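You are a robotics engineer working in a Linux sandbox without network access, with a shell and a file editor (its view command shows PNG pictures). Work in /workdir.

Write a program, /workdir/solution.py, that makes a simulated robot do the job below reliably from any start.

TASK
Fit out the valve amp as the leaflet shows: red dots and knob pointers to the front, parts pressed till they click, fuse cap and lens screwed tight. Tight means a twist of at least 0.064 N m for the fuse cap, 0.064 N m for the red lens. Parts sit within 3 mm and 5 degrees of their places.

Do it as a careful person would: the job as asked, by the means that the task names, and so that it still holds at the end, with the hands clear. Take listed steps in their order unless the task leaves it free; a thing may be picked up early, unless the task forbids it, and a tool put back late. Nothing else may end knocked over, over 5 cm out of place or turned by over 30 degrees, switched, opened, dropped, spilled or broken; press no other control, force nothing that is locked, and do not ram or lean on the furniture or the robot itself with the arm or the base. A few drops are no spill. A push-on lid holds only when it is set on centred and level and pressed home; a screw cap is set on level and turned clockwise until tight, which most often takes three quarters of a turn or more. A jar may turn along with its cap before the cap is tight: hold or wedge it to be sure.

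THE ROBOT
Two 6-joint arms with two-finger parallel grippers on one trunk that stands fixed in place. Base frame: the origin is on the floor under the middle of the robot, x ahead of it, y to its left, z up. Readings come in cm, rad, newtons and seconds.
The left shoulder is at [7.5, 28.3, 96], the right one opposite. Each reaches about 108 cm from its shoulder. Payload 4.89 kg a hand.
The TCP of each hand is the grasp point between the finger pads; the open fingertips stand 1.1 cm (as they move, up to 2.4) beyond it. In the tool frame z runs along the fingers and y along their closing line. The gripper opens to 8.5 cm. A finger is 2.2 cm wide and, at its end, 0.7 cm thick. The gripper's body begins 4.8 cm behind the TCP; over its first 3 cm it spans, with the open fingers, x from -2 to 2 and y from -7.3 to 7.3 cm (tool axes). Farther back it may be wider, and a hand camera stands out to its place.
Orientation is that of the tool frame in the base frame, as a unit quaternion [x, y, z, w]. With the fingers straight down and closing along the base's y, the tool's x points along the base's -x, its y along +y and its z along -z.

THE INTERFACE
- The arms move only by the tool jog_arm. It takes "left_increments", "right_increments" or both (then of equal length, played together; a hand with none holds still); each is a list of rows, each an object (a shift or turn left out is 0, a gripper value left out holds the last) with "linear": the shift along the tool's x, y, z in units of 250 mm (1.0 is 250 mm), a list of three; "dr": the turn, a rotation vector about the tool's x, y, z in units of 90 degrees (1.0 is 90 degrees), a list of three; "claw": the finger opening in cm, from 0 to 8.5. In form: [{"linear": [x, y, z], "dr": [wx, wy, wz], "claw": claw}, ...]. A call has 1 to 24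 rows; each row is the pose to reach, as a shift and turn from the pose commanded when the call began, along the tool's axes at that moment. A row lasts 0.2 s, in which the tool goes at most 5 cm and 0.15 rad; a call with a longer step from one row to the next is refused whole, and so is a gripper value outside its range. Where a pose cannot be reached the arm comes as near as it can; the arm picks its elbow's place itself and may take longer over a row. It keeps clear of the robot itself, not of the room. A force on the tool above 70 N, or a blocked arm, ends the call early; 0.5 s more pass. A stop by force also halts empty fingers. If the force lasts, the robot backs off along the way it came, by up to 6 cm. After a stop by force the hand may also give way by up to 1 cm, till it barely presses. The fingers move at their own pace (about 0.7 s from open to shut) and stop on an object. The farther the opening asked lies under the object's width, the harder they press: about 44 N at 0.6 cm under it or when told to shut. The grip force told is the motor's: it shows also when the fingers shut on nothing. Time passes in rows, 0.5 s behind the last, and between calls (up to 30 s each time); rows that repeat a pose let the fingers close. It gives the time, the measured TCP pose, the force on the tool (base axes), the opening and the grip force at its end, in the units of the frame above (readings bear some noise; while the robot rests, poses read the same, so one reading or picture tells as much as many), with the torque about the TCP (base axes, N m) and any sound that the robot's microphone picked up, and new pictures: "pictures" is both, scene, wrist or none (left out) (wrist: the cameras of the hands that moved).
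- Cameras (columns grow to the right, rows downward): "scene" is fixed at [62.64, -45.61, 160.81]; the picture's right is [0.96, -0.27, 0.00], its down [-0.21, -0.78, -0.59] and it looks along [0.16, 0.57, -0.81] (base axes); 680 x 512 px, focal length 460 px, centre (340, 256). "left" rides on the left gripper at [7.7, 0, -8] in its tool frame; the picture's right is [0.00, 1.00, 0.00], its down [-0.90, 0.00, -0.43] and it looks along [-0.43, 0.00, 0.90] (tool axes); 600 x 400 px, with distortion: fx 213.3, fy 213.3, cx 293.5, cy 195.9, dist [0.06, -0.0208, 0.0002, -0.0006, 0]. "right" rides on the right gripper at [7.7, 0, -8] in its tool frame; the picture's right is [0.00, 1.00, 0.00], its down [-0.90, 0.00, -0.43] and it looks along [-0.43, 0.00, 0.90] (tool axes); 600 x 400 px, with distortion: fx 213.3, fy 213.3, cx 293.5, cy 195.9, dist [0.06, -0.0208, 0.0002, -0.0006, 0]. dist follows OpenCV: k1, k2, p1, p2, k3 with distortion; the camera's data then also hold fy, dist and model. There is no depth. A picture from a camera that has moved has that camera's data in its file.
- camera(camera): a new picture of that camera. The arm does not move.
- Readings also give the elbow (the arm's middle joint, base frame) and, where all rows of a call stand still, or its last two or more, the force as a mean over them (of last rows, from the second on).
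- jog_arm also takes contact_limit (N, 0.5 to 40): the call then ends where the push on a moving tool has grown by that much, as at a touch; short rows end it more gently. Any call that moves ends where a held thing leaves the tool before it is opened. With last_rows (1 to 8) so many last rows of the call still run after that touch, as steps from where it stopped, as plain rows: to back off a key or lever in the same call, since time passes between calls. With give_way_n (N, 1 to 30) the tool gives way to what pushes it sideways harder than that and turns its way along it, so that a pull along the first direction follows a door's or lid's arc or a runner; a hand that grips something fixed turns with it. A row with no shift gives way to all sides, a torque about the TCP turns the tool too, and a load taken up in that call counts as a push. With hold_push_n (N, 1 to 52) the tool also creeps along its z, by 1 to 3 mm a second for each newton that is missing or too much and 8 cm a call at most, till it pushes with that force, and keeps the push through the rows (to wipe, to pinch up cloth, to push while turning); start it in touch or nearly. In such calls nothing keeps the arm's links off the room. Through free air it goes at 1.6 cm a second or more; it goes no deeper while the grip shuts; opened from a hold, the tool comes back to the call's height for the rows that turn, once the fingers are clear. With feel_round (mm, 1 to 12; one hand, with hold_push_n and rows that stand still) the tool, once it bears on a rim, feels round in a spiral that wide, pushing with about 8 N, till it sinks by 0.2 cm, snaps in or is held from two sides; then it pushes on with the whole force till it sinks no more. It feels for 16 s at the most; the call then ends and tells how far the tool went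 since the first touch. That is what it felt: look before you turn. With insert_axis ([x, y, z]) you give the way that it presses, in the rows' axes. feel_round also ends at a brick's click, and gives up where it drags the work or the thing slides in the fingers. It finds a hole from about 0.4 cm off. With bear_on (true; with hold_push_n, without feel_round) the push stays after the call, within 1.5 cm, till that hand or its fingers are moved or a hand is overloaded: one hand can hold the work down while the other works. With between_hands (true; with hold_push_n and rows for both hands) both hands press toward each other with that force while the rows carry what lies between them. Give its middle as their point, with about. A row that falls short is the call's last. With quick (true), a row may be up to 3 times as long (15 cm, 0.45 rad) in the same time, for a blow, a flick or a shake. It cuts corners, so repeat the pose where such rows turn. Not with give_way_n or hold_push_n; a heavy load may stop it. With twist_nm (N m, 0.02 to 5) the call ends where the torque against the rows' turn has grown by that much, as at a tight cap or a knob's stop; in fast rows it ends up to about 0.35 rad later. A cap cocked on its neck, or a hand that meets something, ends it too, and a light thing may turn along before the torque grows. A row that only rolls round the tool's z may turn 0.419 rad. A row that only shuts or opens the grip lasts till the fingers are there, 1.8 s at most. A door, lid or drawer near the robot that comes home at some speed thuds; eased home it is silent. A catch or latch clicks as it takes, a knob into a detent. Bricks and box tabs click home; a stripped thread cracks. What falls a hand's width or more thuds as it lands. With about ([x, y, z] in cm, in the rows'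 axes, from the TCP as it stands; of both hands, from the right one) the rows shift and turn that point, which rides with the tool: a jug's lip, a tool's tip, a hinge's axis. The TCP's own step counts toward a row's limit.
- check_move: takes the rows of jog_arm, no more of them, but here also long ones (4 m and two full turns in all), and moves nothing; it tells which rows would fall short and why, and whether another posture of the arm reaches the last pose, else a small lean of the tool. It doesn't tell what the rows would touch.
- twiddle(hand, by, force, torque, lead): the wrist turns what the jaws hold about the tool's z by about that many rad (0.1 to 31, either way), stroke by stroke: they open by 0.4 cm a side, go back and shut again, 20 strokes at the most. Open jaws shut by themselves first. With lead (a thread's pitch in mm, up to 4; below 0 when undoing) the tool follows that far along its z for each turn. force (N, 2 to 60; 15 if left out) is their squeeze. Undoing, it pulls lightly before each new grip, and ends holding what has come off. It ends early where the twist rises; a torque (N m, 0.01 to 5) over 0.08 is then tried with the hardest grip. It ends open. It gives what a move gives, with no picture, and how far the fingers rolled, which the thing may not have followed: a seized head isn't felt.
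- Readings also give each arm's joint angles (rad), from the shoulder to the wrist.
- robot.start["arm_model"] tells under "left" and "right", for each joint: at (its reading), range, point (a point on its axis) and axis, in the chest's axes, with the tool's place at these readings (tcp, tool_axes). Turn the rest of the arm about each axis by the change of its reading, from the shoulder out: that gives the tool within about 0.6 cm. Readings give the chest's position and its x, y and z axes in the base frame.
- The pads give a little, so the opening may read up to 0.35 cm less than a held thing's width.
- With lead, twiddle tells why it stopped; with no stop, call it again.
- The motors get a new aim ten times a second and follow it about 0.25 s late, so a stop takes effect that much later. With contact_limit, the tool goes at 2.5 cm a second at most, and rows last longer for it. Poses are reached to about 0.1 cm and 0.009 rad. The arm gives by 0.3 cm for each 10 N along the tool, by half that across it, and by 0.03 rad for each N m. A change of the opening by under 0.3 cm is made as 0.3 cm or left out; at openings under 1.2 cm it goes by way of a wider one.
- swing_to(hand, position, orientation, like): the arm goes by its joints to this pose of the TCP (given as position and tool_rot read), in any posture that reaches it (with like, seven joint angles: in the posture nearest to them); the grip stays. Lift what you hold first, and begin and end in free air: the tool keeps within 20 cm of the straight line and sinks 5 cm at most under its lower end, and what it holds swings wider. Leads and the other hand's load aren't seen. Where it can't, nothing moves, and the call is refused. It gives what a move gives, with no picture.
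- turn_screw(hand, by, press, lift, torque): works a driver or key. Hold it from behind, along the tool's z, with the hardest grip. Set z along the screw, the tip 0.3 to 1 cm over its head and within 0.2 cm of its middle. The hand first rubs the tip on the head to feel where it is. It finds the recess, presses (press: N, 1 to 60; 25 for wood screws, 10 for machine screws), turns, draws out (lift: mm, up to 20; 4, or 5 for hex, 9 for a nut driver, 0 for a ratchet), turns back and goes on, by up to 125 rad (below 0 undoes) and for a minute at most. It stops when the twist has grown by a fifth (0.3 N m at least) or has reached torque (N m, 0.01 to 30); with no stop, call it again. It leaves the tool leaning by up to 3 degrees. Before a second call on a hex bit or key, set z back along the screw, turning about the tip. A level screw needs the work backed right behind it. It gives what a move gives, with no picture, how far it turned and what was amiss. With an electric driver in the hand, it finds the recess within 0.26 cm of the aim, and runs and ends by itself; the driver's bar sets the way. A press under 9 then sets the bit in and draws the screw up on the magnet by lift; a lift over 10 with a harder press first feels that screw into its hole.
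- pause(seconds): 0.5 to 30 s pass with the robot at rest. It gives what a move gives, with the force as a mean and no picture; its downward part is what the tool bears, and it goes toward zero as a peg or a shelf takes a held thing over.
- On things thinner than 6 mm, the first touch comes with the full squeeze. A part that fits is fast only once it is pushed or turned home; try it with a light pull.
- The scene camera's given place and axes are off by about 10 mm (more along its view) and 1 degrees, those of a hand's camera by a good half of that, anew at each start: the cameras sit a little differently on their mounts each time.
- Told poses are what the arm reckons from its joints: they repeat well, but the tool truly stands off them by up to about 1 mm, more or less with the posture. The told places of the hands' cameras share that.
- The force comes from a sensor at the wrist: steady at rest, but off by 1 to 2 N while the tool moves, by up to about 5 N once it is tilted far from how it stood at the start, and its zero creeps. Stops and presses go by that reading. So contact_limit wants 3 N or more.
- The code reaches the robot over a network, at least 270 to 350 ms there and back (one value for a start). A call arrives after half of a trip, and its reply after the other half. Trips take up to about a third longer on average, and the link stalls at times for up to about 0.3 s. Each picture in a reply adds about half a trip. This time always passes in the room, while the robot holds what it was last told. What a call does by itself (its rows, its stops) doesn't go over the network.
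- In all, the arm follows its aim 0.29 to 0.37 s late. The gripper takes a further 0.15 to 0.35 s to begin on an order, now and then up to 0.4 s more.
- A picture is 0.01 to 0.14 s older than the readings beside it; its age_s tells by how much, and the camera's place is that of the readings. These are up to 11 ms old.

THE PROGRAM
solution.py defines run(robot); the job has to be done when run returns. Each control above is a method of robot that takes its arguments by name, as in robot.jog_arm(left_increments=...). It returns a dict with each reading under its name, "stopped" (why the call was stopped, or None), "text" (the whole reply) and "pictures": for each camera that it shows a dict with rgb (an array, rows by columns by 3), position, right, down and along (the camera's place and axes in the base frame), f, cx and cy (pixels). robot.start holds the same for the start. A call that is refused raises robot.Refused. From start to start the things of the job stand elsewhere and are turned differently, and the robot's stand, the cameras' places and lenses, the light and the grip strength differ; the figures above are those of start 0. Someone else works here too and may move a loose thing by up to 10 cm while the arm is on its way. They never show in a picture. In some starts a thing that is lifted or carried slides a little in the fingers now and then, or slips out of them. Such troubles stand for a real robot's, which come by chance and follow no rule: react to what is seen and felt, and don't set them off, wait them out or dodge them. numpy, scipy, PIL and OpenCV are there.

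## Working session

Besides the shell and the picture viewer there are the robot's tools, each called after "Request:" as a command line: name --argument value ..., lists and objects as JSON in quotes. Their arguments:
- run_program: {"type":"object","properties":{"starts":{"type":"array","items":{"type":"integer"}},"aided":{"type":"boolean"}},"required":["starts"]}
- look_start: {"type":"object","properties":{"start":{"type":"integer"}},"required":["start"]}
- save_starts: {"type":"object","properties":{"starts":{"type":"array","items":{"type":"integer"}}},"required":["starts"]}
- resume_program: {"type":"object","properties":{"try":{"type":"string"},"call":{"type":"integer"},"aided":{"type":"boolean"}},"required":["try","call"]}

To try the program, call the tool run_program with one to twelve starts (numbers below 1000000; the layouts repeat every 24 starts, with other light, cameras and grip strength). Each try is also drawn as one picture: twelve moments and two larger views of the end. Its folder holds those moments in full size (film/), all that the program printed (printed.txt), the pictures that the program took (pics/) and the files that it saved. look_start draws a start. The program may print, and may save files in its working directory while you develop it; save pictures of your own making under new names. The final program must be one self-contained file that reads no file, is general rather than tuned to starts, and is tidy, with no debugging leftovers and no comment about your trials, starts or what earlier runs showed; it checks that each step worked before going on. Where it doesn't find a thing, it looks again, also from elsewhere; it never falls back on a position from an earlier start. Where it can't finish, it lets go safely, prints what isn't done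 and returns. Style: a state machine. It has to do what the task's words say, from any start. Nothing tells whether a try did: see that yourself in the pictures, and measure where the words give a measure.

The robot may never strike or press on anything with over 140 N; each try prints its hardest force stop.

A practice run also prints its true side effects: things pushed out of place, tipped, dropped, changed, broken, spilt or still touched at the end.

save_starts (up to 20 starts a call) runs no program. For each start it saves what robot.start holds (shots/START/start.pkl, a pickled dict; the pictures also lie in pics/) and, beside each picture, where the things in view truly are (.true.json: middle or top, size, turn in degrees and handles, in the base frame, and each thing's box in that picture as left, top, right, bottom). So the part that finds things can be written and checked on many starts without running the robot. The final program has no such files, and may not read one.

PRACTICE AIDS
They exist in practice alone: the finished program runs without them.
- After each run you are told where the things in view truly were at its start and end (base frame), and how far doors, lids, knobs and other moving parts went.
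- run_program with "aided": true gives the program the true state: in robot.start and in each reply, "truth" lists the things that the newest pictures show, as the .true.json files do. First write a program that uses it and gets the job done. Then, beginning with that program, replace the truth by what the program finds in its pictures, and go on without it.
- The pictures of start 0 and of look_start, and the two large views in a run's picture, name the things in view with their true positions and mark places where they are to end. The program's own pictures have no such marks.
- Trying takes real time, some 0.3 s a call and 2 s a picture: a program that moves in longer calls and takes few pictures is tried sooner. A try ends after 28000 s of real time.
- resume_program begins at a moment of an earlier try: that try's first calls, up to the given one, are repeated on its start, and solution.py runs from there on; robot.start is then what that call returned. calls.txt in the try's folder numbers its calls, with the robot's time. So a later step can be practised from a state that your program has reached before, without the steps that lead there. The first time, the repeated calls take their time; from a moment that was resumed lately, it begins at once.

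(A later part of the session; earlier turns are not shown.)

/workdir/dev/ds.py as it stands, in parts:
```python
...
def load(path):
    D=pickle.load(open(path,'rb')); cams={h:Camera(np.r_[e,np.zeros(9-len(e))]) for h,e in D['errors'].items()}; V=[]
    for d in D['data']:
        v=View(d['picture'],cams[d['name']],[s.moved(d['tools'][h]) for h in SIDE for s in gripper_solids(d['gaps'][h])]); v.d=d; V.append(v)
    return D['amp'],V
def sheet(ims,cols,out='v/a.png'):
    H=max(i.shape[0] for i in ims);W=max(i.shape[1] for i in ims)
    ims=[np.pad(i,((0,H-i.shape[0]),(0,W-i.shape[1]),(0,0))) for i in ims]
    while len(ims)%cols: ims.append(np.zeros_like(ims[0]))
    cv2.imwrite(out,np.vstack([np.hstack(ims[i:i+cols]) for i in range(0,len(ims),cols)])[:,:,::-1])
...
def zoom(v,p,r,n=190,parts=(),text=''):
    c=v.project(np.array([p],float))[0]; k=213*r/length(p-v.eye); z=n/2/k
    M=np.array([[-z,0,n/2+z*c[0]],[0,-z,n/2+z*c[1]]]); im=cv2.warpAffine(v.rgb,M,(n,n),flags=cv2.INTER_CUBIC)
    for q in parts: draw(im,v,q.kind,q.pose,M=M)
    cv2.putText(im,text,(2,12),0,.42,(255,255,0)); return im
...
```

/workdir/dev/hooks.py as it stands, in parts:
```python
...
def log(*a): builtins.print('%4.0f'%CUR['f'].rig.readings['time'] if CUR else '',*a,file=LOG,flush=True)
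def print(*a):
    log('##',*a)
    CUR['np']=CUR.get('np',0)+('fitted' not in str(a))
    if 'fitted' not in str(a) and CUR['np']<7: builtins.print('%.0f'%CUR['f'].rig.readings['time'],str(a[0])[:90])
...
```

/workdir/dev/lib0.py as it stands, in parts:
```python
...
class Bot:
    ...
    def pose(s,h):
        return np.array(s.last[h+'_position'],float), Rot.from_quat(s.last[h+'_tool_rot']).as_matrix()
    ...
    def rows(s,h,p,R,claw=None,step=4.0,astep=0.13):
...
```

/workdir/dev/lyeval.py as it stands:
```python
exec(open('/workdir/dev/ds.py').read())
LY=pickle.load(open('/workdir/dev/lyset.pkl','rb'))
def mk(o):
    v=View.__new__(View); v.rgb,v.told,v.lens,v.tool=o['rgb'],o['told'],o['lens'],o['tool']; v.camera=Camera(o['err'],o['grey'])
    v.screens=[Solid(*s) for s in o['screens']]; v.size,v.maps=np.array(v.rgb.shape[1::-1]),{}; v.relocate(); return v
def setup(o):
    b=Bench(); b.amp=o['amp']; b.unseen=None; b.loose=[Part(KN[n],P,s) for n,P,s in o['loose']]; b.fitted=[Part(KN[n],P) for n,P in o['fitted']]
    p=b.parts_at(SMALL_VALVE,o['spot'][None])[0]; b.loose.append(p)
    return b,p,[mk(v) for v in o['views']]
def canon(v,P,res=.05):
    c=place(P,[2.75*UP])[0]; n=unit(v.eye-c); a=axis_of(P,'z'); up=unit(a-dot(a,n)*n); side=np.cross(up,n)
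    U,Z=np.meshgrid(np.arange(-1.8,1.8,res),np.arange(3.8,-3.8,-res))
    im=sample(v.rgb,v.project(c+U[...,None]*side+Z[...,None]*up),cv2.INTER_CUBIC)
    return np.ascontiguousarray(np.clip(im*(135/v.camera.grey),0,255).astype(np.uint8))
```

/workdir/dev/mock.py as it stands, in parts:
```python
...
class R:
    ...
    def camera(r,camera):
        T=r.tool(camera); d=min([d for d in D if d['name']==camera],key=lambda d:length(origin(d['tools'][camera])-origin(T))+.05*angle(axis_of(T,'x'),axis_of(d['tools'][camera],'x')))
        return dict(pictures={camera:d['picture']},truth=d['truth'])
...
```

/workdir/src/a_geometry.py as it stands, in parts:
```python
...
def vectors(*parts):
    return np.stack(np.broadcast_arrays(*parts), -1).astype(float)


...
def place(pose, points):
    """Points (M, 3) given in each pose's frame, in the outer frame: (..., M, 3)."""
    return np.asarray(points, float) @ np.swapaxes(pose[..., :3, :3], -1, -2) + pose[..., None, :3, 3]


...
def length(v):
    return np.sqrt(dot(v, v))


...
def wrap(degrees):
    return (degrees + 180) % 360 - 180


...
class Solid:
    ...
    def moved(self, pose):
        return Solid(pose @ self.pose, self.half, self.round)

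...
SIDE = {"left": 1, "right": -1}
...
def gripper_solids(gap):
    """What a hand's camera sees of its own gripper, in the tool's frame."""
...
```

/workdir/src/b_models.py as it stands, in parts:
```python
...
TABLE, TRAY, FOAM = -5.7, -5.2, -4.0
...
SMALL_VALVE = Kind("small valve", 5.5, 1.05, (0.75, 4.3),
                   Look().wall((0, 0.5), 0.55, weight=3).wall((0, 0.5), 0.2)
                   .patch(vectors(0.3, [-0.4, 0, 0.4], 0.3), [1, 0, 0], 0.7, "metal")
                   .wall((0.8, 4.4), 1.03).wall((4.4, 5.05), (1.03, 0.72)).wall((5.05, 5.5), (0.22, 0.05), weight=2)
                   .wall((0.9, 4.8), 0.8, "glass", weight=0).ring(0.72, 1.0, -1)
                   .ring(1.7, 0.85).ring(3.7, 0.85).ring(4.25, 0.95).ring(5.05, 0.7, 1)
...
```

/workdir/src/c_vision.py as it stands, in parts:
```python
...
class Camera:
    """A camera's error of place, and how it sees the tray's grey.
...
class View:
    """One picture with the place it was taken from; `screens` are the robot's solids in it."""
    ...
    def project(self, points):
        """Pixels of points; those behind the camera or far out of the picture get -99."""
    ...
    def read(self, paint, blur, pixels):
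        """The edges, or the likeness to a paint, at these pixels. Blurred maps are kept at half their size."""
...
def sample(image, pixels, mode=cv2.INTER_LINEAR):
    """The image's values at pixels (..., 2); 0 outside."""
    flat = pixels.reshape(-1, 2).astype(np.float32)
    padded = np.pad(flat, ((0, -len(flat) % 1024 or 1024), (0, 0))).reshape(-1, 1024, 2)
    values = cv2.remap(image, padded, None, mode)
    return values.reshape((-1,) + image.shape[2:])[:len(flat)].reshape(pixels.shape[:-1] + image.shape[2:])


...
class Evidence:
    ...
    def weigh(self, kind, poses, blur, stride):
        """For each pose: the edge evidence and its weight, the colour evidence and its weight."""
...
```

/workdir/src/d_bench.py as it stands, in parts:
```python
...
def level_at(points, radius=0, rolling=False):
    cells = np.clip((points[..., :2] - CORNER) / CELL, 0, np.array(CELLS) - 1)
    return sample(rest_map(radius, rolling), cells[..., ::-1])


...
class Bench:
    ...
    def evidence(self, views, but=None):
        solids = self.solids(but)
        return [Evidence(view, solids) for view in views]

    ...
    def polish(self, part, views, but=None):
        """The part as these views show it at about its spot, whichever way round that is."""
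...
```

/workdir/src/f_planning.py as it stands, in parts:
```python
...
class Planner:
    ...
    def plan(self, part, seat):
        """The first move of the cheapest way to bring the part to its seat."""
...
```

Request:
run_program --starts '[193,1,25,49,7,31,127,175]' --aided true

```text
start 193: the program ran to its end; ended at 890 s after 450 calls; force stops 0; side effects: none; picture: runs/038_start193/film.png
truly, at the start (base frame, cm): mains fuse middle [73.0, -7.5, 76.1], turned -90.0 degrees; black power valve middle [88.5, 48.5, 79.2], turned -65.0 degrees; black power valve middle [88.5, 42.0, 79.2], turned -120.0 degrees; brown rectifier valve middle [88.5, 35.5, 79.2], turned -75.0 degrees; can capacitor middle [77.3, 58.9, 75.6], turned 161.0 degrees; can capacitor middle [75.0, 43.5, 77.0], turned -104.0 degrees; small valve middle [73.5, 48.0, 77.5], turned -70.0 degrees; valve shield middle [90.0, -8.4, 75.9], turned -56.0 degrees; small valve middle [69.7, 41.0, 76.4], turned -73.0 degrees; valve shield middle [97.7, -16.8, 75.4], turned 61.0 degrees; small valve middle [73.5, 36.0, 77.5], turned -60.0 degrees; valve shield middle [95.9, -7.8, 75.4], turned 95.0 degrees; cream knob middle [84.3, -6.5, 75.3], turned -60.0 degrees; cream knob middle [84.3, -11.9, 75.3], turned -130.0 degrees; cream knob middle [84.3, -17.3, 75.3], turned -105.0 degrees; cream knob middle [78.8, -6.5, 75.3], turned -40.0 degrees
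truly, at the end (base frame, cm): mains fuse middle [73.0, -7.5, 76.1], turned -90.0 degrees; black power valve middle [88.5, 48.5, 79.2], turned -65.0 degrees; black power valve middle [88.5, 42.0, 79.2], turned -120.0 degrees; brown rectifier valve middle [88.5, 35.5, 79.2], turned -75.0 degrees; can capacitor middle [77.3, 58.9, 75.6], turned 161.0 degrees; can capacitor middle [75.0, 43.5, 77.0], turned -104.0 degrees; small valve middle [73.5, 48.0, 77.5], turned -70.0 degrees; valve shield middle [90.0, -8.4, 75.9], turned -56.0 degrees; small valve middle [73.1, -14.7, 75.5], turned -90.0 degrees; valve shield middle [97.7, -16.8, 75.4], turned 61.0 degrees; small valve middle [79.5, 25.7, 82.6], turned -89.0 degrees; valve shield middle [95.9, -7.8, 75.4], turned 95.0 degrees; cream knob middle [84.3, -6.5, 75.3], turned -60.0 degrees; cream knob middle [84.3, -11.9, 75.3], turned -130.0 degrees; cream knob middle [84.3, -17.3, 75.3], turned -105.0 degrees; cream knob middle [78.8, -6.5, 75.3], turned -40.0 degrees
320 the small valve is no longer where it was
621 the small valve is no longer where it was
END notes 2 fitted 1 t 889.4 cpu132 MB 471

start 1: the program ran to its end; ended at 6890 s after 3129 calls; force stops 0; side effects: none; picture: runs/038_start1/film.png
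truly, at the start (base frame, cm): mains fuse middle [73.0, -7.5, 76.1], turned -90.0 degrees; black power valve middle [88.5, 48.5, 79.2], turned -65.0 degrees; black power valve middle [88.5, 42.0, 79.2], turned -120.0 degrees; brown rectifier valve middle [88.5, 35.5, 79.2], turned -75.0 degrees; can capacitor middle [77.3, 58.9, 75.6], turned 161.0 degrees; can capacitor middle [75.0, 43.5, 77.0], turned -104.0 degrees; small valve middle [73.5, 48.0, 77.5], turned -70.0 degrees; valve shield middle [90.0, -8.4, 75.9], turned -56.0 degrees; small valve middle [69.7, 41.0, 76.4], turned -73.0 degrees; valve shield middle [97.7, -16.8, 75.4], turned 61.0 degrees; small valve middle [73.5, 36.0, 77.5], turned -60.0 degrees; valve shield middle [95.9, -7.8, 75.4], turned 95.0 degrees; cream knob middle [84.3, -6.5, 75.3], turned -60.0 degrees; cream knob middle [84.3, -11.9, 75.3], turned -130.0 degrees; cream knob middle [84.3, -17.3, 75.3], turned -105.0 degrees; cream knob middle [78.8, -6.5, 75.3], turned -40.0 degrees
truly, at the end (base frame, cm): mains fuse middle [73.0, -7.5, 76.1], turned -90.0 degrees; black power valve middle [88.5, 48.5, 79.2], turned -65.0 degrees; black power valve middle [88.5, 42.0, 79.2], turned -120.0 degrees; brown rectifier valve middle [88.5, 35.5, 79.2], turned -75.0 degrees; can capacitor middle [77.3, 58.9, 75.6], turned 161.0 degrees; can capacitor middle [75.0, 43.5, 77.0], turned -104.0 degrees; small valve middle [73.5, 48.0, 77.5], turned -70.0 degrees; valve shield middle [90.0, -8.4, 75.9], turned -56.0 degrees; small valve middle [73.4, -12.6, 75.5], turned 90.0 degrees; valve shield middle [97.7, -16.8, 75.4], turned 61.0 degrees; small valve middle [73.5, 36.0, 77.5], turned -60.0 degrees; valve shield middle [95.9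, -7.8, 75.4], turned 95.0 degrees; cream knob middle [84.3, -6.5, 75.3], turned -60.0 degrees; cream knob middle [84.3, -11.9, 75.3], turned -130.0 degrees; cream knob middle [84.3, -17.3, 75.3], turned -105.0 degrees; cream knob middle [78.8, -6.5, 75.3], turned -40.0 degrees
168 FORCED FLIP
228 FORCED FLIP
292 FORCED FLIP
358 FORCED FLIP
447 FORCED FLIP
512 FORCED FLIP
END notes 122 fitted 0 t 6890.0 cpu613 MB 556

start 25: the program ran to its end; ended at 6601 s after 3090 calls; force stops 0; side effects: none; picture: runs/038_start25/film.png
truly, at the start (base frame, cm): black power valve middle [88.5, 48.5, 79.2], turned -65.0 degrees; black power valve middle [88.5, 42.0, 79.2], turned -120.0 degrees; brown rectifier valve middle [88.5, 35.5, 79.2], turned -75.0 degrees; can capacitor middle [77.3, 58.9, 75.6], turned 161.0 degrees; can capacitor middle [75.0, 43.5, 77.0], turned -104.0 degrees; small valve middle [73.5, 48.0, 77.5], turned -70.0 degrees; valve shield middle [90.0, -8.4, 75.9], turned -56.0 degrees; small valve middle [69.7, 41.0, 76.4], turned -73.0 degrees; valve shield middle [97.7, -16.8, 75.4], turned 61.0 degrees; small valve middle [73.5, 36.0, 77.5], turned -60.0 degrees; valve shield middle [95.9, -7.8, 75.4], turned 95.0 degrees; cream knob middle [84.3, -6.5, 75.3], turned -60.0 degrees; cream knob middle [84.3, -11.9, 75.3], turned -130.0 degrees; cream knob middle [84.3, -17.3, 75.3], turned -105.0 degrees; cream knob middle [78.8, -6.5, 75.3], turned -40.0 degrees; fuse cap middle [78.5, -11.9, 75.6], turned -90.0 degrees
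truly, at the end (base frame, cm): mains fuse middle [73.0, -7.5, 76.1], turned -90.0 degrees; black power valve middle [88.5, 48.5, 79.2], turned -65.0 degrees; black power valve middle [88.5, 42.0, 79.2], turned -120.0 degrees; brown rectifier valve middle [88.5, 35.5, 79.2], turned -75.0 degrees; can capacitor middle [77.3, 58.9, 75.6], turned 161.0 degrees; can capacitor middle [75.0, 43.5, 77.0], turned -104.0 degrees; small valve middle [73.5, 48.0, 77.5], turned -70.0 degrees; valve shield middle [90.0, -8.4, 75.9], turned -56.0 degrees; small valve middle [73.5, -14.7, 75.5], turned 89.0 degrees; valve shield middle [97.7, -16.8, 75.4], turned 61.0 degrees; small valve middle [73.5, 36.0, 77.5], turned -60.0 degrees; valve shield middle [95.9, -7.8, 75.4], turned 95.0 degrees; cream knob middle [84.3, -6.5, 75.3], turned -60.0 degrees; cream knob middle [84.3, -11.9, 75.3], turned -130.0 degrees; cream knob middle [84.3, -17.3, 75.3], turned -105.0 degrees; cream knob middle [78.8, -6.5, 75.3], turned -40.0 degrees
203 FORCED FLIP
287 FORCED FLIP
349 FORCED FLIP
417 FORCED FLIP
486 FORCED FLIP
554 FORCED FLIP
END notes 118 fitted 0 t 6600.5 cpu593 MB 505

start 49: the program ran to its end; ended at 7113 s after 3330 calls; force stops 0; side effects: va small broken; picture: runs/038_start49/film.png
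truly, at the start (base frame, cm): mains fuse middle [73.0, -7.5, 76.1], turned -90.0 degrees; black power valve middle [88.5, 48.5, 79.2], turned -65.0 degrees; black power valve middle [88.5, 42.0, 79.2], turned -120.0 degrees; brown rectifier valve middle [88.5, 35.5, 79.2], turned -75.0 degrees; can capacitor middle [77.3, 58.9, 75.6], turned 161.0 degrees; can capacitor middle [75.0, 43.5, 77.0], turned -104.0 degrees; small valve middle [73.5, 48.0, 77.5], turned -70.0 degrees; valve shield middle [90.0, -8.4, 75.9], turned -56.0 degrees; small valve middle [69.7, 41.0, 76.4], turned -73.0 degrees; valve shield middle [97.7, -16.8, 75.4], turned 61.0 degrees; small valve middle [73.5, 36.0, 77.5], turned -60.0 degrees; valve shield middle [95.9, -7.8, 75.4], turned 95.0 degrees; cream knob middle [84.3, -6.5, 75.3], turned -60.0 degrees; cream knob middle [84.3, -11.9, 75.3], turned -130.0 degrees; cream knob middle [84.3, -17.3, 75.3], turned -105.0 degrees; cream knob middle [78.8, -6.5, 75.3], turned -40.0 degrees
truly, at the end (base frame, cm): mains fuse middle [73.0, -7.5, 76.1], turned -90.0 degrees; black power valve middle [88.5, 48.5, 79.2], turned -65.0 degrees; black power valve middle [88.5, 42.0, 79.2], turned -120.0 degrees; brown rectifier valve middle [88.5, 35.5, 79.2], turned -75.0 degrees; can capacitor middle [77.3, 58.9, 75.6], turned 161.0 degrees; can capacitor middle [75.0, 43.5, 77.0], turned -104.0 degrees; small valve middle [73.5, 48.0, 77.5], turned -70.0 degrees; valve shield middle [90.0, -8.4, 75.9], turned -56.0 degrees; small valve middle [-358.5, -820.8, -6000.7], turned 174.0 degrees; valve shield middle [97.7, -16.8, 75.4], turned 61.0 degrees; small valve middle [73.5, 36.0, 77.5], turned -60.0 degrees; valve shield middle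 [95.9, -7.8, 75.4], turned 95.0 degrees; cream knob middle [84.3, -6.5, 75.3], turned -60.0 degrees; cream knob middle [84.3, -11.9, 75.3], turned -130.0 degrees; cream knob middle [84.3, -17.3, 75.3], turned -105.0 degrees; cream knob middle [78.8, -6.5, 75.3], turned -40.0 degrees
166 FORCED FLIP
228 FORCED FLIP
294 FORCED FLIP
361 FORCED FLIP
386 pick: missed the small valve
416 FORCED FLIP
END notes 132 fitted 0 t 7112.7 cpu592 MB 518

start 7: the program ran to its end; ended at 6987 s after 3382 calls; force stops 0; side effects: none; picture: runs/038_start7/film.png
truly, at the start (base frame, cm): mains fuse middle [68.0, -17.5, 76.1], turned -90.0 degrees; black power valve middle [83.5, 38.5, 79.2], turned -65.0 degrees; black power valve middle [83.5, 32.0, 79.2], turned -120.0 degrees; brown rectifier valve middle [83.5, 25.5, 79.2], turned -75.0 degrees; can capacitor middle [65.8, 47.7, 75.6], turned 159.0 degrees; can capacitor middle [69.6, 28.1, 77.0], turned -94.0 degrees; small valve middle [68.5, 38.0, 77.5], turned -70.0 degrees; valve shield middle [93.8, -21.3, 75.4], turned 166.0 degrees; small valve middle [68.5, 32.0, 77.5], turned -115.0 degrees; valve shield middle [93.1, -28.5, 75.4], turned -12.0 degrees; small valve middle [71.2, 21.2, 75.5], turned 116.0 degrees; valve shield middle [85.4, -22.7, 75.9], turned 165.0 degrees; cream knob middle [79.3, -16.5, 75.3], turned -60.0 degrees; cream knob middle [79.3, -21.9, 75.3], turned -130.0 degrees; cream knob middle [79.3, -27.3, 75.3], turned -105.0 degrees; cream knob middle [73.8, -16.5, 75.3], turned -40.0 degrees
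truly, at the end (base frame, cm): mains fuse middle [68.0, -17.5, 76.1], turned -90.0 degrees; black power valve middle [83.5, 38.5, 79.2], turned -65.0 degrees; black power valve middle [83.5, 32.0, 79.2], turned -120.0 degrees; brown rectifier valve middle [83.5, 25.5, 79.2], turned -75.0 degrees; can capacitor middle [69.6, 28.1, 77.0], turned -94.0 degrees; small valve middle [68.5, 38.0, 77.5], turned -70.0 degrees; valve shield middle [93.8, -21.3, 75.4], turned 166.0 degrees; small valve middle [68.5, 32.0, 77.5], turned -115.0 degrees; small valve middle [68.1, -24.5, 75.5], turned -90.0 degrees; valve shield middle [85.4, -22.7, 75.9], turned 165.0 degrees; cream knob middle [79.3, -16.5, 75.3], turned -60.0 degrees; cream knob middle [79.3, -21.9, 75.3], turned -130.0 degrees; cream knob middle [79.3, -27.3, 75.3], turned -105.0 degrees; cream knob middle [73.8, -16.5, 75.3], turned -40.0 degrees; fuse cap middle [73.5, -21.9, 75.6], turned -90.0 degrees; red lens middle [73.0, -27.1, 75.3], turned -90.0 degrees
599 inspect: no way to move the small valve
1096 inspect: no way to move the small valve
1565 inspect: no way to move the small valve
1890 pick: missed the small valve
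2362 inspect: no way to move the small valve
2828 inspect: no way to move the small valve
END notes 15 fitted 0 t 6986.4 cpu685 MB 523

start 31: the program ran to its end; ended at 5528 s after 2464 calls; force stops 0; side effects: none; picture: runs/038_start31/film.png
truly, at the start (base frame, cm): mains fuse middle [68.0, -17.5, 76.1], turned -90.0 degrees; black power valve middle [83.5, 38.5, 79.2], turned -65.0 degrees; black power valve middle [83.5, 32.0, 79.2], turned -120.0 degrees; brown rectifier valve middle [83.5, 25.5, 79.2], turned -75.0 degrees; can capacitor middle [65.8, 47.7, 75.6], turned 159.0 degrees; can capacitor middle [69.6, 28.1, 77.0], turned -94.0 degrees; small valve middle [68.5, 38.0, 77.5], turned -70.0 degrees; valve shield middle [93.8, -21.3, 75.4], turned 166.0 degrees; small valve middle [68.5, 32.0, 77.5], turned -115.0 degrees; valve shield middle [93.1, -28.5, 75.4], turned -12.0 degrees; small valve middle [71.2, 21.2, 75.5], turned 116.0 degrees; valve shield middle [85.4, -22.7, 75.9], turned 165.0 degrees; cream knob middle [79.3, -16.5, 75.3], turned -60.0 degrees; cream knob middle [79.3, -21.9, 75.3], turned -130.0 degrees; cream knob middle [79.3, -27.3, 75.3], turned -105.0 degrees; cream knob middle [73.8, -16.5, 75.3], turned -40.0 degrees
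truly, at the end (base frame, cm): mains fuse middle [68.0, -17.5, 76.1], turned -90.0 degrees; black power valve middle [83.5, 38.5, 79.2], turned -65.0 degrees; black power valve middle [83.5, 32.0, 79.2], turned -120.0 degrees; brown rectifier valve middle [83.5, 25.5, 79.2], turned -75.0 degrees; can capacitor middle [65.8, 47.7, 75.6], turned 159.0 degrees; can capacitor middle [69.6, 28.1, 77.0], turned -94.0 degrees; small valve middle [68.5, 38.0, 77.5], turned -70.0 degrees; valve shield middle [93.8, -21.3, 75.4], turned 166.0 degrees; small valve middle [68.5, 32.0, 77.5], turned -115.0 degrees; valve shield middle [93.1, -28.5, 75.4], turned -12.0 degrees; small valve middle [68.4, -25.3, 75.5], turned 89.0 degrees; valve shield middle [85.4, -22.7, 75.9], turned 165.0 degrees; cream knob middle [79.3, -16.5, 75.3], turned -60.0 degrees; cream knob middle [79.3, -21.9, 75.3], turned -130.0 degrees; cream knob middle [79.3, -27.3, 75.3], turned -105.0 degrees; cream knob middle [73.8, -16.5, 75.3], turned -40.0 degrees
170 FORCED FLIP
233 FORCED FLIP
289 FORCED FLIP
355 FORCED FLIP
374 pick: the small valve does not show at its place
398 FORCED FLIP
END notes 103 fitted 0 t 5527.3 cpu537 MB 502

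start 127: the program ran to its end; ended at 6030 s after 2872 calls; force stops 0; side effects: none; picture: runs/038_start127/film.png
truly, at the start (base frame, cm): mains fuse middle [68.0, -17.5, 76.1], turned -90.0 degrees; black power valve middle [83.5, 38.5, 79.2], turned -65.0 degrees; black power valve middle [83.5, 32.0, 79.2], turned -120.0 degrees; brown rectifier valve middle [83.5, 25.5, 79.2], turned -75.0 degrees; can capacitor middle [65.8, 47.7, 75.6], turned 159.0 degrees; can capacitor middle [69.6, 28.1, 77.0], turned -94.0 degrees; small valve middle [68.5, 38.0, 77.5], turned -70.0 degrees; valve shield middle [93.8, -21.3, 75.4], turned 166.0 degrees; small valve middle [68.5, 32.0, 77.5], turned -115.0 degrees; valve shield middle [93.1, -28.5, 75.4], turned -12.0 degrees; small valve middle [71.2, 21.2, 75.5], turned 116.0 degrees; valve shield middle [85.4, -22.7, 75.9], turned 165.0 degrees; cream knob middle [79.3, -16.5, 75.3], turned -60.0 degrees; cream knob middle [79.3, -21.9, 75.3], turned -130.0 degrees; cream knob middle [79.3, -27.3, 75.3], turned -105.0 degrees; cream knob middle [73.8, -16.5, 75.3], turned -40.0 degrees
truly, at the end (base frame, cm): mains fuse middle [68.0, -17.5, 76.1], turned -90.0 degrees; black power valve middle [83.5, 38.5, 79.2], turned -65.0 degrees; black power valve middle [83.5, 32.0, 79.2], turned -120.0 degrees; brown rectifier valve middle [83.5, 25.5, 79.2], turned -75.0 degrees; can capacitor middle [65.8, 47.7, 75.6], turned 159.0 degrees; can capacitor middle [69.6, 28.1, 77.0], turned -94.0 degrees; small valve middle [68.5, 38.0, 77.5], turned -70.0 degrees; valve shield middle [93.8, -21.3, 75.4], turned 166.0 degrees; small valve middle [68.5, 32.0, 77.5], turned -115.0 degrees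; valve shield middle [93.1, -28.5, 75.4], turned -12.0 degrees; small valve middle [74.6, 36.5, 76.7], turned 0.0 degrees; valve shield middle [85.4, -22.7, 75.9], turned 165.0 degrees; cream knob middle [79.3, -16.5, 75.3], turned -60.0 degrees; cream knob middle [79.3, -21.9, 75.3], turned -130.0 degrees; cream knob middle [79.3, -27.3, 75.3], turned -105.0 degrees; cream knob middle [73.8, -16.5, 75.3], turned -40.0 degrees
207 inspect: no way to move the small valve
227 inspect: no way to move the small valve
756 inspect: no way to move the small valve
1080 pick: the small valve does not show at its place
1575 inspect: no way to move the small valve
2046 inspect: no way to move the small valve
END notes 15 fitted 0 t 6029.7 cpu583 MB 510

start 175: the program ran to its end; ended at 5579 s after 2704 calls; force stops 0; side effects: none; picture: runs/038_start175/film.png
truly, at the start (base frame, cm): mains fuse middle [68.0, -17.5, 76.1], turned -90.0 degrees; black power valve middle [83.5, 38.5, 79.2], turned -65.0 degrees; black power valve middle [83.5, 32.0, 79.2], turned -120.0 degrees; brown rectifier valve middle [83.5, 25.5, 79.2], turned -75.0 degrees; can capacitor middle [65.8, 47.7, 75.6], turned 159.0 degrees; can capacitor middle [69.6, 28.1, 77.0], turned -94.0 degrees; small valve middle [68.5, 38.0, 77.5], turned -70.0 degrees; valve shield middle [93.8, -21.3, 75.4], turned 166.0 degrees; small valve middle [68.5, 32.0, 77.5], turned -115.0 degrees; valve shield middle [93.1, -28.5, 75.4], turned -12.0 degrees; small valve middle [71.2, 21.2, 75.5], turned 116.0 degrees; valve shield middle [85.4, -22.7, 75.9], turned 165.0 degrees; cream knob middle [79.3, -16.5, 75.3], turned -60.0 degrees; cream knob middle [79.3, -21.9, 75.3],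 turned -130.0 degrees; cream knob middle [79.3, -27.3, 75.3], turned -105.0 degrees; cream knob middle [73.8, -16.5, 75.3], turned -40.0 degrees
truly, at the end (base frame, cm): mains fuse middle [68.0, -17.5, 76.1], turned -90.0 degrees; black power valve middle [83.5, 38.5, 79.2], turned -65.0 degrees; black power valve middle [83.5, 32.0, 79.2], turned -120.0 degrees; brown rectifier valve middle [83.5, 25.5, 79.2], turned -75.0 degrees; can capacitor middle [65.8, 47.7, 75.6], turned 159.0 degrees; can capacitor middle [69.6, 28.1, 77.0], turned -94.0 degrees; small valve middle [68.5, 38.0, 77.5], turned -70.0 degrees; valve shield middle [93.8, -21.3, 75.4], turned 166.0 degrees; small valve middle [68.5, 32.0, 77.5], turned -115.0 degrees; valve shield middle [93.1, -28.5, 75.4], turned -12.0 degrees; small valve middle [68.4, -24.5, 75.5], turned 89.0 degrees; valve shield middle [85.4, -22.7, 75.9], turned 165.0 degrees; cream knob middle [79.3, -16.5, 75.3], turned -60.0 degrees; cream knob middle [79.3, -21.9, 75.3], turned -130.0 degrees; cream knob middle [79.3, -27.3, 75.3], turned -105.0 degrees; cream knob middle [73.8, -16.5, 75.3], turned -40.0 degrees
182 FORCED FLIP
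238 FORCED FLIP
290 FORCED FLIP
342 FORCED FLIP
393 FORCED FLIP
444 FORCED FLIP
END notes 115 fitted 0 t 5578.9 cpu568 MB 513
```

```bash
cd /workdir; for s in 1 25 49 7 31 127 175 193; do echo -n "$s: plans to holes "; grep -c "plan.* 3\. " runs/038_start$s/log.txt; done; grep -h "##" runs/038_start*/log.txt | grep -v FORCED | sed 's/^ *[0-9]* //' | sort | uniq -c; grep -v FORCED runs/038_start49/log.txt | grep -B6 -A3 "slipped\|no longer" | tail -40 | cut -c1-150; cut -c1-150 runs/038_start193/log.txt | sed -n 1,40p
```

```text
1: plans to holes 0
25: plans to holes 0
49: plans to holes 0
7: plans to holes 0
31: plans to holes 0
127: plans to holes 0
175: plans to holes 0
193: plans to holes 0
      2 ## carry: the left arm did not get through: stopped in row 7 (left hand): the held thing left the tool; the commanded pose is now the measured one
     63 ## inspect: no way to move the small valve
      7 ## not done: small valve
      2 ## pick: missed the small valve
     31 ## pick: the small valve does not show at its place
      1 ## small valve fitted
      1 ## the small valve has slid in the fingers
     45 ## the small valve is no longer where it was
6553   held ERR[-0.57  0.07  0.13] tilt94
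6560    call 4.5 F [ 1.2 -0.1  0.7] M0.110 gap 2.02 over0.17  the force on the tool change
6588   exam r 3 small valve [ -8.  -28.1 362.2   1.    0.    0.2] m0.31 ERR[ 0.07 -0.05  0.07] tilt90
6588   plan 20.3 left tilt90 lean15 tip2.5 w 2.1 -> [  0.5  34.  180.    1.    0.    0. ]
6620    call F [ 1.5  0.1 -0.1] M0.050 gap 1.12 over12.77 thud the held thing left the tool
6620 ## carry: the left arm did not get through: stopped in row 7 (left hand): the held thing left the tool; the commanded pose is now the measured on
6622 ## the small valve is no longer where it was
6670   exam r 4 small valve [ -9.5 -31.  336.    1.   -0.    1.2] m0.33 ERR[-0.06  0.01  0.03] tilt90
6670   stock cag51 rec52 pow50 pow47 cap41 cap34 kno55 kno52 kno50 kno44 fus56 len43 shi47 shi45 shi44 sma44 sma37 fus28 sma33
6689   exam r 3 small valve [ -9.5 -31.  334.6   1.   -0.2  -3.3] m0.32 ERR[-0.04  0.01 -0.11] tilt90
  98   amp [81.5  13.54 79.7 ] -0.04 ['left', 'right'] True
 143   exam r 2 lens [ -3.4 -30.6   0.    0.    0.1   0. ] m0.40 
 163   exam l 3 small valve [-11.8  27.5 196.7   1.    0.1  -4.3] m0.28 ERR[ 0.01  0.06 -0.02] tilt91
 179   exam l 3 capacitor [ -4.3  45.4 340.7   1.   -0.    0.1] m0.40 ERR[-0.02  0.01 -0.01] tilt90
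 179   stock cag48 rec50 pow47 pow46 cap37 cap40 kno53 kno53 kno47 kno44 fus48 len40 shi47 shi46 shi37 sma44 sma39 sma28 fus30
 195   exam l 3 small valve [-11.8  27.5 195.2   1.    0.1  -6.1] m0.25 ERR[ 0.02  0.03 -0.09] tilt91
 195   plan 15.6 left tilt90 lean5 tip3.3 w 2.1 -> [  0.5  34.  180.    1.    0.    0. ]
 221   held ERR[-0.17  0.03 -0.14] tilt86
 229    call 4.5 F [ 0.3 -1.   2.4] M0.010 gap 2.01 over0.00  the force on the tool change
 251   exam l 3 small valve [  0.5  34.1 180.1   1.   -0.   -0.8] m0.43 ERR[-0.1   0.1   0.05] tilt90
 251   plan 15.9 left tilt90 lean1 tip3.3 w 2.1 -> [ -8.5 -28.  180.    1.    0.    0. ]
 285   held ERR[-0.17  0.05 -0.03] tilt91
 292    call 4.5 F [-0.2  0.1  1.2] M0.000 gap 2.01 over0.04  the force on the tool change
 320   exam r 0 small valve [ -8.5 -28.  180.    1.    0.    0. ] m0.34 ERR[-0.12  0.25  0.05] tilt90
 320 ## the small valve is no longer where it was
 360   exam r 0 small valve [ -8.4 -28.3 179.2   1.   -0.1  -2.8] m0.19 ERR[-0.02 -0.01 -0.05] tilt90
 360   stock cag48 rec50 pow47 pow46 cap37 cap40 kno53 kno53 kno47 kno44 fus48 len40 shi47 shi46 shi37 sma44 sma39 fus30
 385   stock cag48 rec50 pow47 pow46 cap37 cap40 kno53 kno53 kno47 kno44 fus48 len40 shi47 shi46 shi37 sma44 sma39 fus30
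 447   amp [81.5  13.54 79.7 ] -0.04 ['left', 'right'] True
 447   stock cag48 rec50 pow47 pow46 cap37 cap40 kno53 kno53 kno47 kno44 fus48 len40 shi47 shi46 shi37 sma44 sma39 fus30
 518   amp [81.5  13.54 79.7 ] -0.04 ['left', 'right'] True
 542   exam l 0 small valve [ -7.6  16.9 178.4   1.   -0.1  -1.3] m0.18 ERR[ 0.42 -5.6  -2.07] tilt0 yaw-31.6
 567   exam l 0 small valve [ 10.5  34.1 112.5   1.   -0.2  -5.3] m0.25 ERR[18.57 -0.32 -1.57] tilt0 yaw-87.6
 588   exam l 0 small valve [ 10.2  26.  260.5   1.   -0.   -0.7] m0.16 ERR[18.26  3.53 -1.07] tilt0 yaw50.4
 607   exam l 3 small valve [ 4.9 17.6  0.   0.  -0.1  0. ] m0.25 ERR[12.88 -4.91 -0.32] tilt0 yaw150.0
 607   stock cag48 rec50 pow47 pow46 cap37 cap40 kno53 kno53 kno47 kno44 fus48 len40 shi47 shi46 shi37 sma44 sma39 fus30 sma25
 621   exam l 0 small valve [ 4.9 17.6  0.   0.  -0.1  0. ] m0.25 ERR[12.88 -4.91 -0.32] tilt0 yaw150.0
 621 ## the small valve is no longer where it was
 641   stock cag48 rec50 pow47 pow46 cap37 cap40 kno53 kno53 kno47 kno44 fus48 len40 shi47 shi46 shi37 sma44 sma39 fus30
 662   stock cag48 rec50 pow47 pow46 cap37 cap40 kno53 kno53 kno47 kno44 fus48 len40 shi47 shi46 shi37 sma44 sma39 fus30
 732   amp [81.5  13.54 79.7 ] -0.04 ['left', 'right'] True
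 732   stock cag48 rec50 pow47 pow46 cap37 cap40 kno53 kno53 kno47 kno44 fus48 len40 shi47 shi46 shi37 sma44 sma39 fus30
 802   amp [81.5  13.54 79.7 ] -0.04 ['left', 'right'] True
 823   exam l 0 small valve [ -7.8  16.3 187.2   1.   -0.1  -2. ] m0.23 ERR[ 0.17 -6.15 -2.06] tilt0 yaw-22.8
 823   stock cag48 rec50 pow47 pow46 cap37 cap40 kno53 kno53 kno47 kno44 fus48 len40 shi47 shi46 shi37 sma44 sma39 fus30
 840   exam l 2 small valve [ -8.   22.5 180.    3.    0.    0. ] m0.33 ERR[0.06 0.08 0.05] tilt0 yaw-30.0
 840   mark 2 ERR[0.06 0.08 0.05] tilt0 yaw-1.5
 840   plan 1.4 left tilt0 lean0 tip1.9 w 2.1 -> None
 861   held mark [0.96 0.68] ERR[ 0.01  0.08 -0.06] tilt0 yaw-0.2
 869    call 4.5 F [-0.2  0.8  2.1] M0.000 gap 2.04 over0.07  the force on the tool change
```

```bash
cd /workdir && cat > dev/ly2.py <<'EOF'
exec(open('dev/ds.py').read())
ROWS=[]
for s in (1,25,49,7,31,127,175,193):
    d=f'runs/038_start{s}'; D=pickle.load(open(d+'/shots.pkl','rb')); X=D['data']; T=np.array([x['time'] for x in X]); rows=[]
    for line in open(d+'/log.txt'):
        m=re.match(r' *(\d+) +exam (.) (\d) small valve \[([^\]]*)\] m([.\d]+) ERR\[([^\]]*)\] tilt(\d+)',line)
        if not m: continue
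        spot=np.array(m[4].split(),float); err=np.array(m[6].split(),float)
        if int(m[7])<70 or length(err)>2: continue
        x=X[np.searchsorted(T,int(m[1])+.6)-1]; t=[t for t in x['truth'] if t['name']=='small valve' and t['tilt']>70]
        if not t: continue
        rows.append((s,int(m[1]),int(m[3]),float(m[5]),abs(wrap(spot[2]-t[0]['yaw']+90))>90,level_at(spot[None,:3])[0]>TRAY+.3,length(err),m[2]=='l'))
    r=np.array(rows,float); ROWS+=rows; ok=r[:,2]>0
    for foam in (0,1):
        q=r[:,5]==foam; print(s,'foam' if foam else 'tray','n',q.sum(),'lost',(q&~ok).sum(),'wrong',int(r[q&ok,4].sum()),'merit %.2f'%r[q&ok,3].mean(),'views %.1f'%r[q&ok,2].mean(),'err>.35',(r[q&ok,6]>.35).sum())
pickle.dump(ROWS,open('/tmp/rows.pkl','wb'))
EOF
export OMP_NUM_THREADS=1; python dev/ly2.py; grep -h -B3 "does not show at" runs/038_start*/log.txt | grep exam | cut -c1-110 | head -32
```

```text
1 tray n 62 lost 0 wrong 34 merit 0.28 views 3.4 err>.35 0
1 foam n 46 lost 0 wrong 27 merit 0.39 views 3.0 err>.35 0
25 tray n 93 lost 22 wrong 40 merit 0.24 views 3.2 err>.35 0
25 foam n 33 lost 0 wrong 19 merit 0.38 views 3.2 err>.35 0
49 tray n 61 lost 0 wrong 25 merit 0.32 views 3.2 err>.35 0
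49 foam n 56 lost 0 wrong 25 merit 0.39 views 3.0 err>.35 0
7 tray n 47 lost 0 wrong 20 merit 0.29 views 3.6 err>.35 0
7 foam n 76 lost 0 wrong 29 merit 0.40 views 3.0 err>.35 0
31 tray n 73 lost 20 wrong 41 merit 0.30 views 3.1 err>.35 0
31 foam n 35 lost 0 wrong 29 merit 0.41 views 3.1 err>.35 0
127 tray n 35 lost 0 wrong 10 merit 0.26 views 3.2 err>.35 0
127 foam n 73 lost 0 wrong 11 merit 0.37 views 3.0 err>.35 0
175 tray n 37 lost 0 wrong 10 merit 0.30 views 3.1 err>.35 0
175 foam n 64 lost 0 wrong 20 merit 0.39 views 3.2 err>.35 1
193 tray n 4 lost 2 wrong 0 merit 0.27 views 3.0 err>.35 0
193 foam n 1 lost 0 wrong 0 merit 0.43 views 3.0 err>.35 0
 841   exam r 3 small valve [ -8.  -25.7 360.6   1.   -0.    0.4] m0.31 ERR[0.15 0.07 0.01] tilt90
1830   exam r 4 small valve [ -7.7 -26.  359.4   1.   -0.   -1. ] m0.31 ERR[ 0.13 -0.02  0.02] tilt90
3244   exam r 3 small valve [ -7.8 -26.1 360.6   1.    0.   -2.9] m0.34 ERR[ 0.06 -0.14  0.06] tilt90
4160   exam r 5 small valve [ -8.1 -26.  361.1   1.    0.    0.3] m0.30 ERR[ 0.03 -0.09  0.09] tilt90
5776   exam r 3 small valve [ -8.  -26.1 359.8   1.   -0.1  -1.8] m0.30 ERR[ 0.21 -0.03 -0.03] tilt90
1063   exam r 4 small valve [ -8.5 -28.3 180.    1.    0.   -1.8] m0.27 ERR[0.11 0.07 0.09] tilt90
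2230   exam r 3 small valve [ -7.9 -28.3 362.5   1.    0.    1.2] m0.34 ERR[0.01 0.01 0.06] tilt90
3385   exam r 3 small valve [ -7.9 -28.3 359.1   1.   -0.1   0.5] m0.31 ERR[ 0.05  0.05 -0.  ] tilt90
4037   exam r 3 small valve [ -8.  -28.3 359.3   1.   -0.1   1. ] m0.34 ERR[ 0.12  0.1  -0.02] tilt90
4309   exam l 3 small valve [ -8.1 -28.2 357.1   1.    0.    3.4] m0.30 ERR[0.01 0.02 0.07] tilt90
5186   exam r 3 small valve [ -8.1 -27.9 361.2   1.    0.    1.4] m0.30 ERR[-0.03 -0.04  0.06] tilt90
5563   exam l 3 small valve [ -8.  -28.  358.    1.   -0.   -1.3] m0.31 ERR[0.1  0.02 0.03] tilt90
1494   exam r 3 small valve [ -7.8 -27.7  -0.2   1.   -0.   -1. ] m0.24 ERR[0.15 0.05 0.02] tilt90
1957   exam r 3 small valve [ -7.9 -28.1 360.5   1.   -0.1   0.2] m0.27 ERR[ 0.13  0.02 -0.04] tilt90
2417   exam r 3 small valve [ -7.7 -28.2 356.6   1.   -0.1  -2.5] m0.26 ERR[ 0.12  0.05 -0.01] tilt90
2517   exam r 3 small valve [ -8.  -28.3  -0.7   1.   -0.1  -2.4] m0.28 ERR[-0.12 -0.06 -0.04] tilt90
3804   exam r 3 small valve [ -8.  -28.4   0.8   1.   -0.   -0.7] m0.26 ERR[ 0.08 -0.03  0.  ] tilt90
4044   exam r 4 small valve [ -8.  -28.6 357.8   1.   -0.    1.2] m0.23 ERR[-0.14  0.    0.  ] tilt90
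4552   exam r 3 small valve [ -8.  -28.4 360.3   1.   -0.1  -1.6] m0.27 ERR[-0.09  0.01 -0.04] tilt90
4733   exam r 3 small valve [ -8.  -28.3 359.9   1.   -0.1  -2.4] m0.26 ERR[-0.06 -0.06 -0.01] tilt90
5441   exam r 3 small valve [ -8.  -28.4 359.8   1.    0.   -1.9] m0.25 ERR[ 0.05 -0.03  0.06] tilt90
6584   exam l 3 small valve [ -7.9 -28.1 356.2   1.    0.   -1.7] m0.19 ERR[0.03 0.06 0.05] tilt90
 355   exam r 3 small valve [ -8.  -28.3 358.5   1.    0.   -6.1] m0.30 ERR[ 0.01 -0.06  0.08] tilt90
 546   exam r 3 small valve [ -8.  -27.9 361.4   1.   -0.1  -0.7] m0.31 ERR[ 0.19  0.02 -0.04] tilt90
 733   exam r 3 small valve [ -7.9 -28.3 360.1   1.    0.1  -2.3] m0.34 ERR[ 0.08 -0.07  0.11] tilt90
1796   exam r 3 small valve [ -7.8 -27.6   1.9   1.   -0.   -1.5] m0.28 ERR[ 0.14 -0.02  0.03] tilt90
2163   exam r 3 small valve [ -8.2 -27.9 365.2   1.    0.1   2.4] m0.31 ERR[0.   0.01 0.1 ] tilt90
3009   exam r 3 small valve [ -8.  -28.3 360.9   1.   -0.1  -0.7] m0.31 ERR[ 0.15 -0.01 -0.06] tilt90
3801   exam r 3 small valve [ -8.  -28.2  -0.1   1.   -0.1  -3.5] m0.30 ERR[ 0.03  0.02 -0.08] tilt90
3980   exam r 3 small valve [ -8.  -28.3   1.    1.   -0.    1.3] m0.30 ERR[ 0.02 -0.02  0.04] tilt90
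4832   exam r 3 small valve [ -8.  -28.3   1.4   1.    0.   -2.2] m0.32 ERR[ 0.11 -0.1   0.07] tilt90
```

```bash
cd /workdir && cat > /tmp/t10.py <<'EOF'
import re,numpy as np
for s in (1,25,49,7,31,127,175):
    exp=None; flip=False; n=bad=0; B=[]
    for line in open(f'runs/038_start{s}/log.txt'):
        m=re.match(r' *(\d+) +exam (.) (\d) small valve \[([^\]]*)\]',line)
        if m:
            sp=np.array(m[4].split(),float)
            if exp is not None and int(m[3]) and sp[3]==1:
                n+=1; w=abs((sp[2]-exp+180)%360-180)>90; bad+=w
                if w: B.append((int(m[1]),sp[:2].tolist()))
            exp=None; flip=False
        elif 'FORCED' in line: flip=True
        elif 'plan' in line and '[' in line: tgt=float(line.split('[')[1].strip(']\n').split()[2])+180*flip
        elif 'call 4.5' in line: exp=tgt
    print(s,n,bad,B)
EOF
python /tmp/t10.py
```

```text
1 93 0 []
25 58 1 [(3094, [-8.0, -28.0])]
49 101 0 []
7 108 0 []
31 47 0 []
127 93 0 []
175 86 2 [(1362, [0.7, 20.2]), (1420, [-1.1, 34.1])]
```

```bash
cd /workdir && cat > dev/ly3.py <<'EOF'
exec(open('dev/ds.py').read())
ROWS=pickle.load(open('/tmp/rows.pkl','rb')); OUT=[]
def pack(v): return dict(rgb=v.rgb,told=v.told,lens=v.lens,err=v.camera.error,grey=v.camera.grey,screens=[tuple(getattr(s,f) for f in s.__dataclass_fields__) for s in v.screens],tool=v.tool)
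for s in (25,31,193):
    D=pickle.load(open(f'runs/038_start{s}/shots.pkl','rb')); cams={h:Camera(e,D['greys'][h]) for h,e in D['errors'].items()}
    for r in [r for r in ROWS if r[0]==s and r[2]==0][::7][:3]:
        X=[x for x in D['data'] if x['time']<r[1]+.6][-3:]; W=[]
        for x in X:
            p=dict(x['picture']); p['rgb']=cv2.imdecode(p['rgb'],1)
            W.append(View(p,cams[x['name']],[q.moved(x['tools'][h]) for h in SIDE for q in gripper_solids(x['gaps'][h])],x['tools'].get(x['name'])))
        x=X[0]; me=[l for l in x['loose'] if l[0]=='small valve' and l[2][3]==1][0]
        OUT.append(dict(run=s,time=r[1],amp=x['amp'],spot=me[2],loose=[l for l in x['loose'] if l is not me],fitted=x['fitted'],views=[pack(v) for v in W]))
pickle.dump(OUT,open('dev/lyfaint.pkl','wb'))
EOF
cat > /tmp/t11.py <<'EOF'
exec(open('/workdir/dev/lyeval.py').read())
ims=[]
for o in pickle.load(open('dev/lyfaint.pkl','rb')):
    b,p,W=setup(o); f=b.polish(p,W); ev=b.evidence(W,p); S=sum(e.weigh(SMALL_VALVE,f.pose[None],0,1)[:,0] for e in ev)
    t=[sample(v.tones,v.project(place(f.pose,vectors(0,0,np.linspace(1,4.5,20))))) for v in W]
    print(o['run'],o['time'],f.spot,'%.2f'%f.merit,'edge %.2f colour %.2f'%(S[0]/S[1],S[2]/S[3]),np.median(np.concatenate(t),0),W[0].camera.grey)
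    ims+=[zoom(v,f.middle,4.5,220) for v in W]
sheet(ims,6)
EOF
export OMP_NUM_THREADS=1; python dev/ly3.py; python /tmp/t11.py
```

```text
25 1029 [ -7.76 -27.74 359.67   1.    -0.05  -0.24] 0.17 edge 0.23 colour -0.09 [-0.16 -0.04  0.01] [145.5 138.  130. ]
25 3195 [ -8.07 -27.98 181.25   1.    -0.06   3.43] 0.14 edge 0.23 colour -0.18 [-0.09 -0.03  0.01] [145.5 138.  130. ]
25 5309 [ -7.91 -28.46 360.62   1.    -0.06  -2.54] 0.16 edge 0.21 colour -0.07 [-0.19 -0.03  0.01] [145.5 138.  130. ]
31 776 [ -7.82 -28.19 716.61   1.    -0.09  -1.93] 0.16 edge 0.23 colour -0.12 [-0.06 -0.02  0.01] [110. 110. 108.]
31 2598 [ -8.04 -28.23 357.73   1.    -0.04  -1.61] 0.18 edge 0.21 colour -0.03 [-0.1  -0.01  0.01] [110. 110. 108.]
31 4262 [ -7.95 -28.21 354.63   1.    -0.03  -1.33] 0.11 edge 0.18 colour -0.14 [-0.12 -0.04 -0.  ] [110. 110. 108.]
193 320 [ -8.51 -28.25 178.13   1.    -0.05  -0.5 ] 0.16 edge 0.15 colour 0.04 [-0.25 -0.03  0.01] [131. 133. 133.]
```

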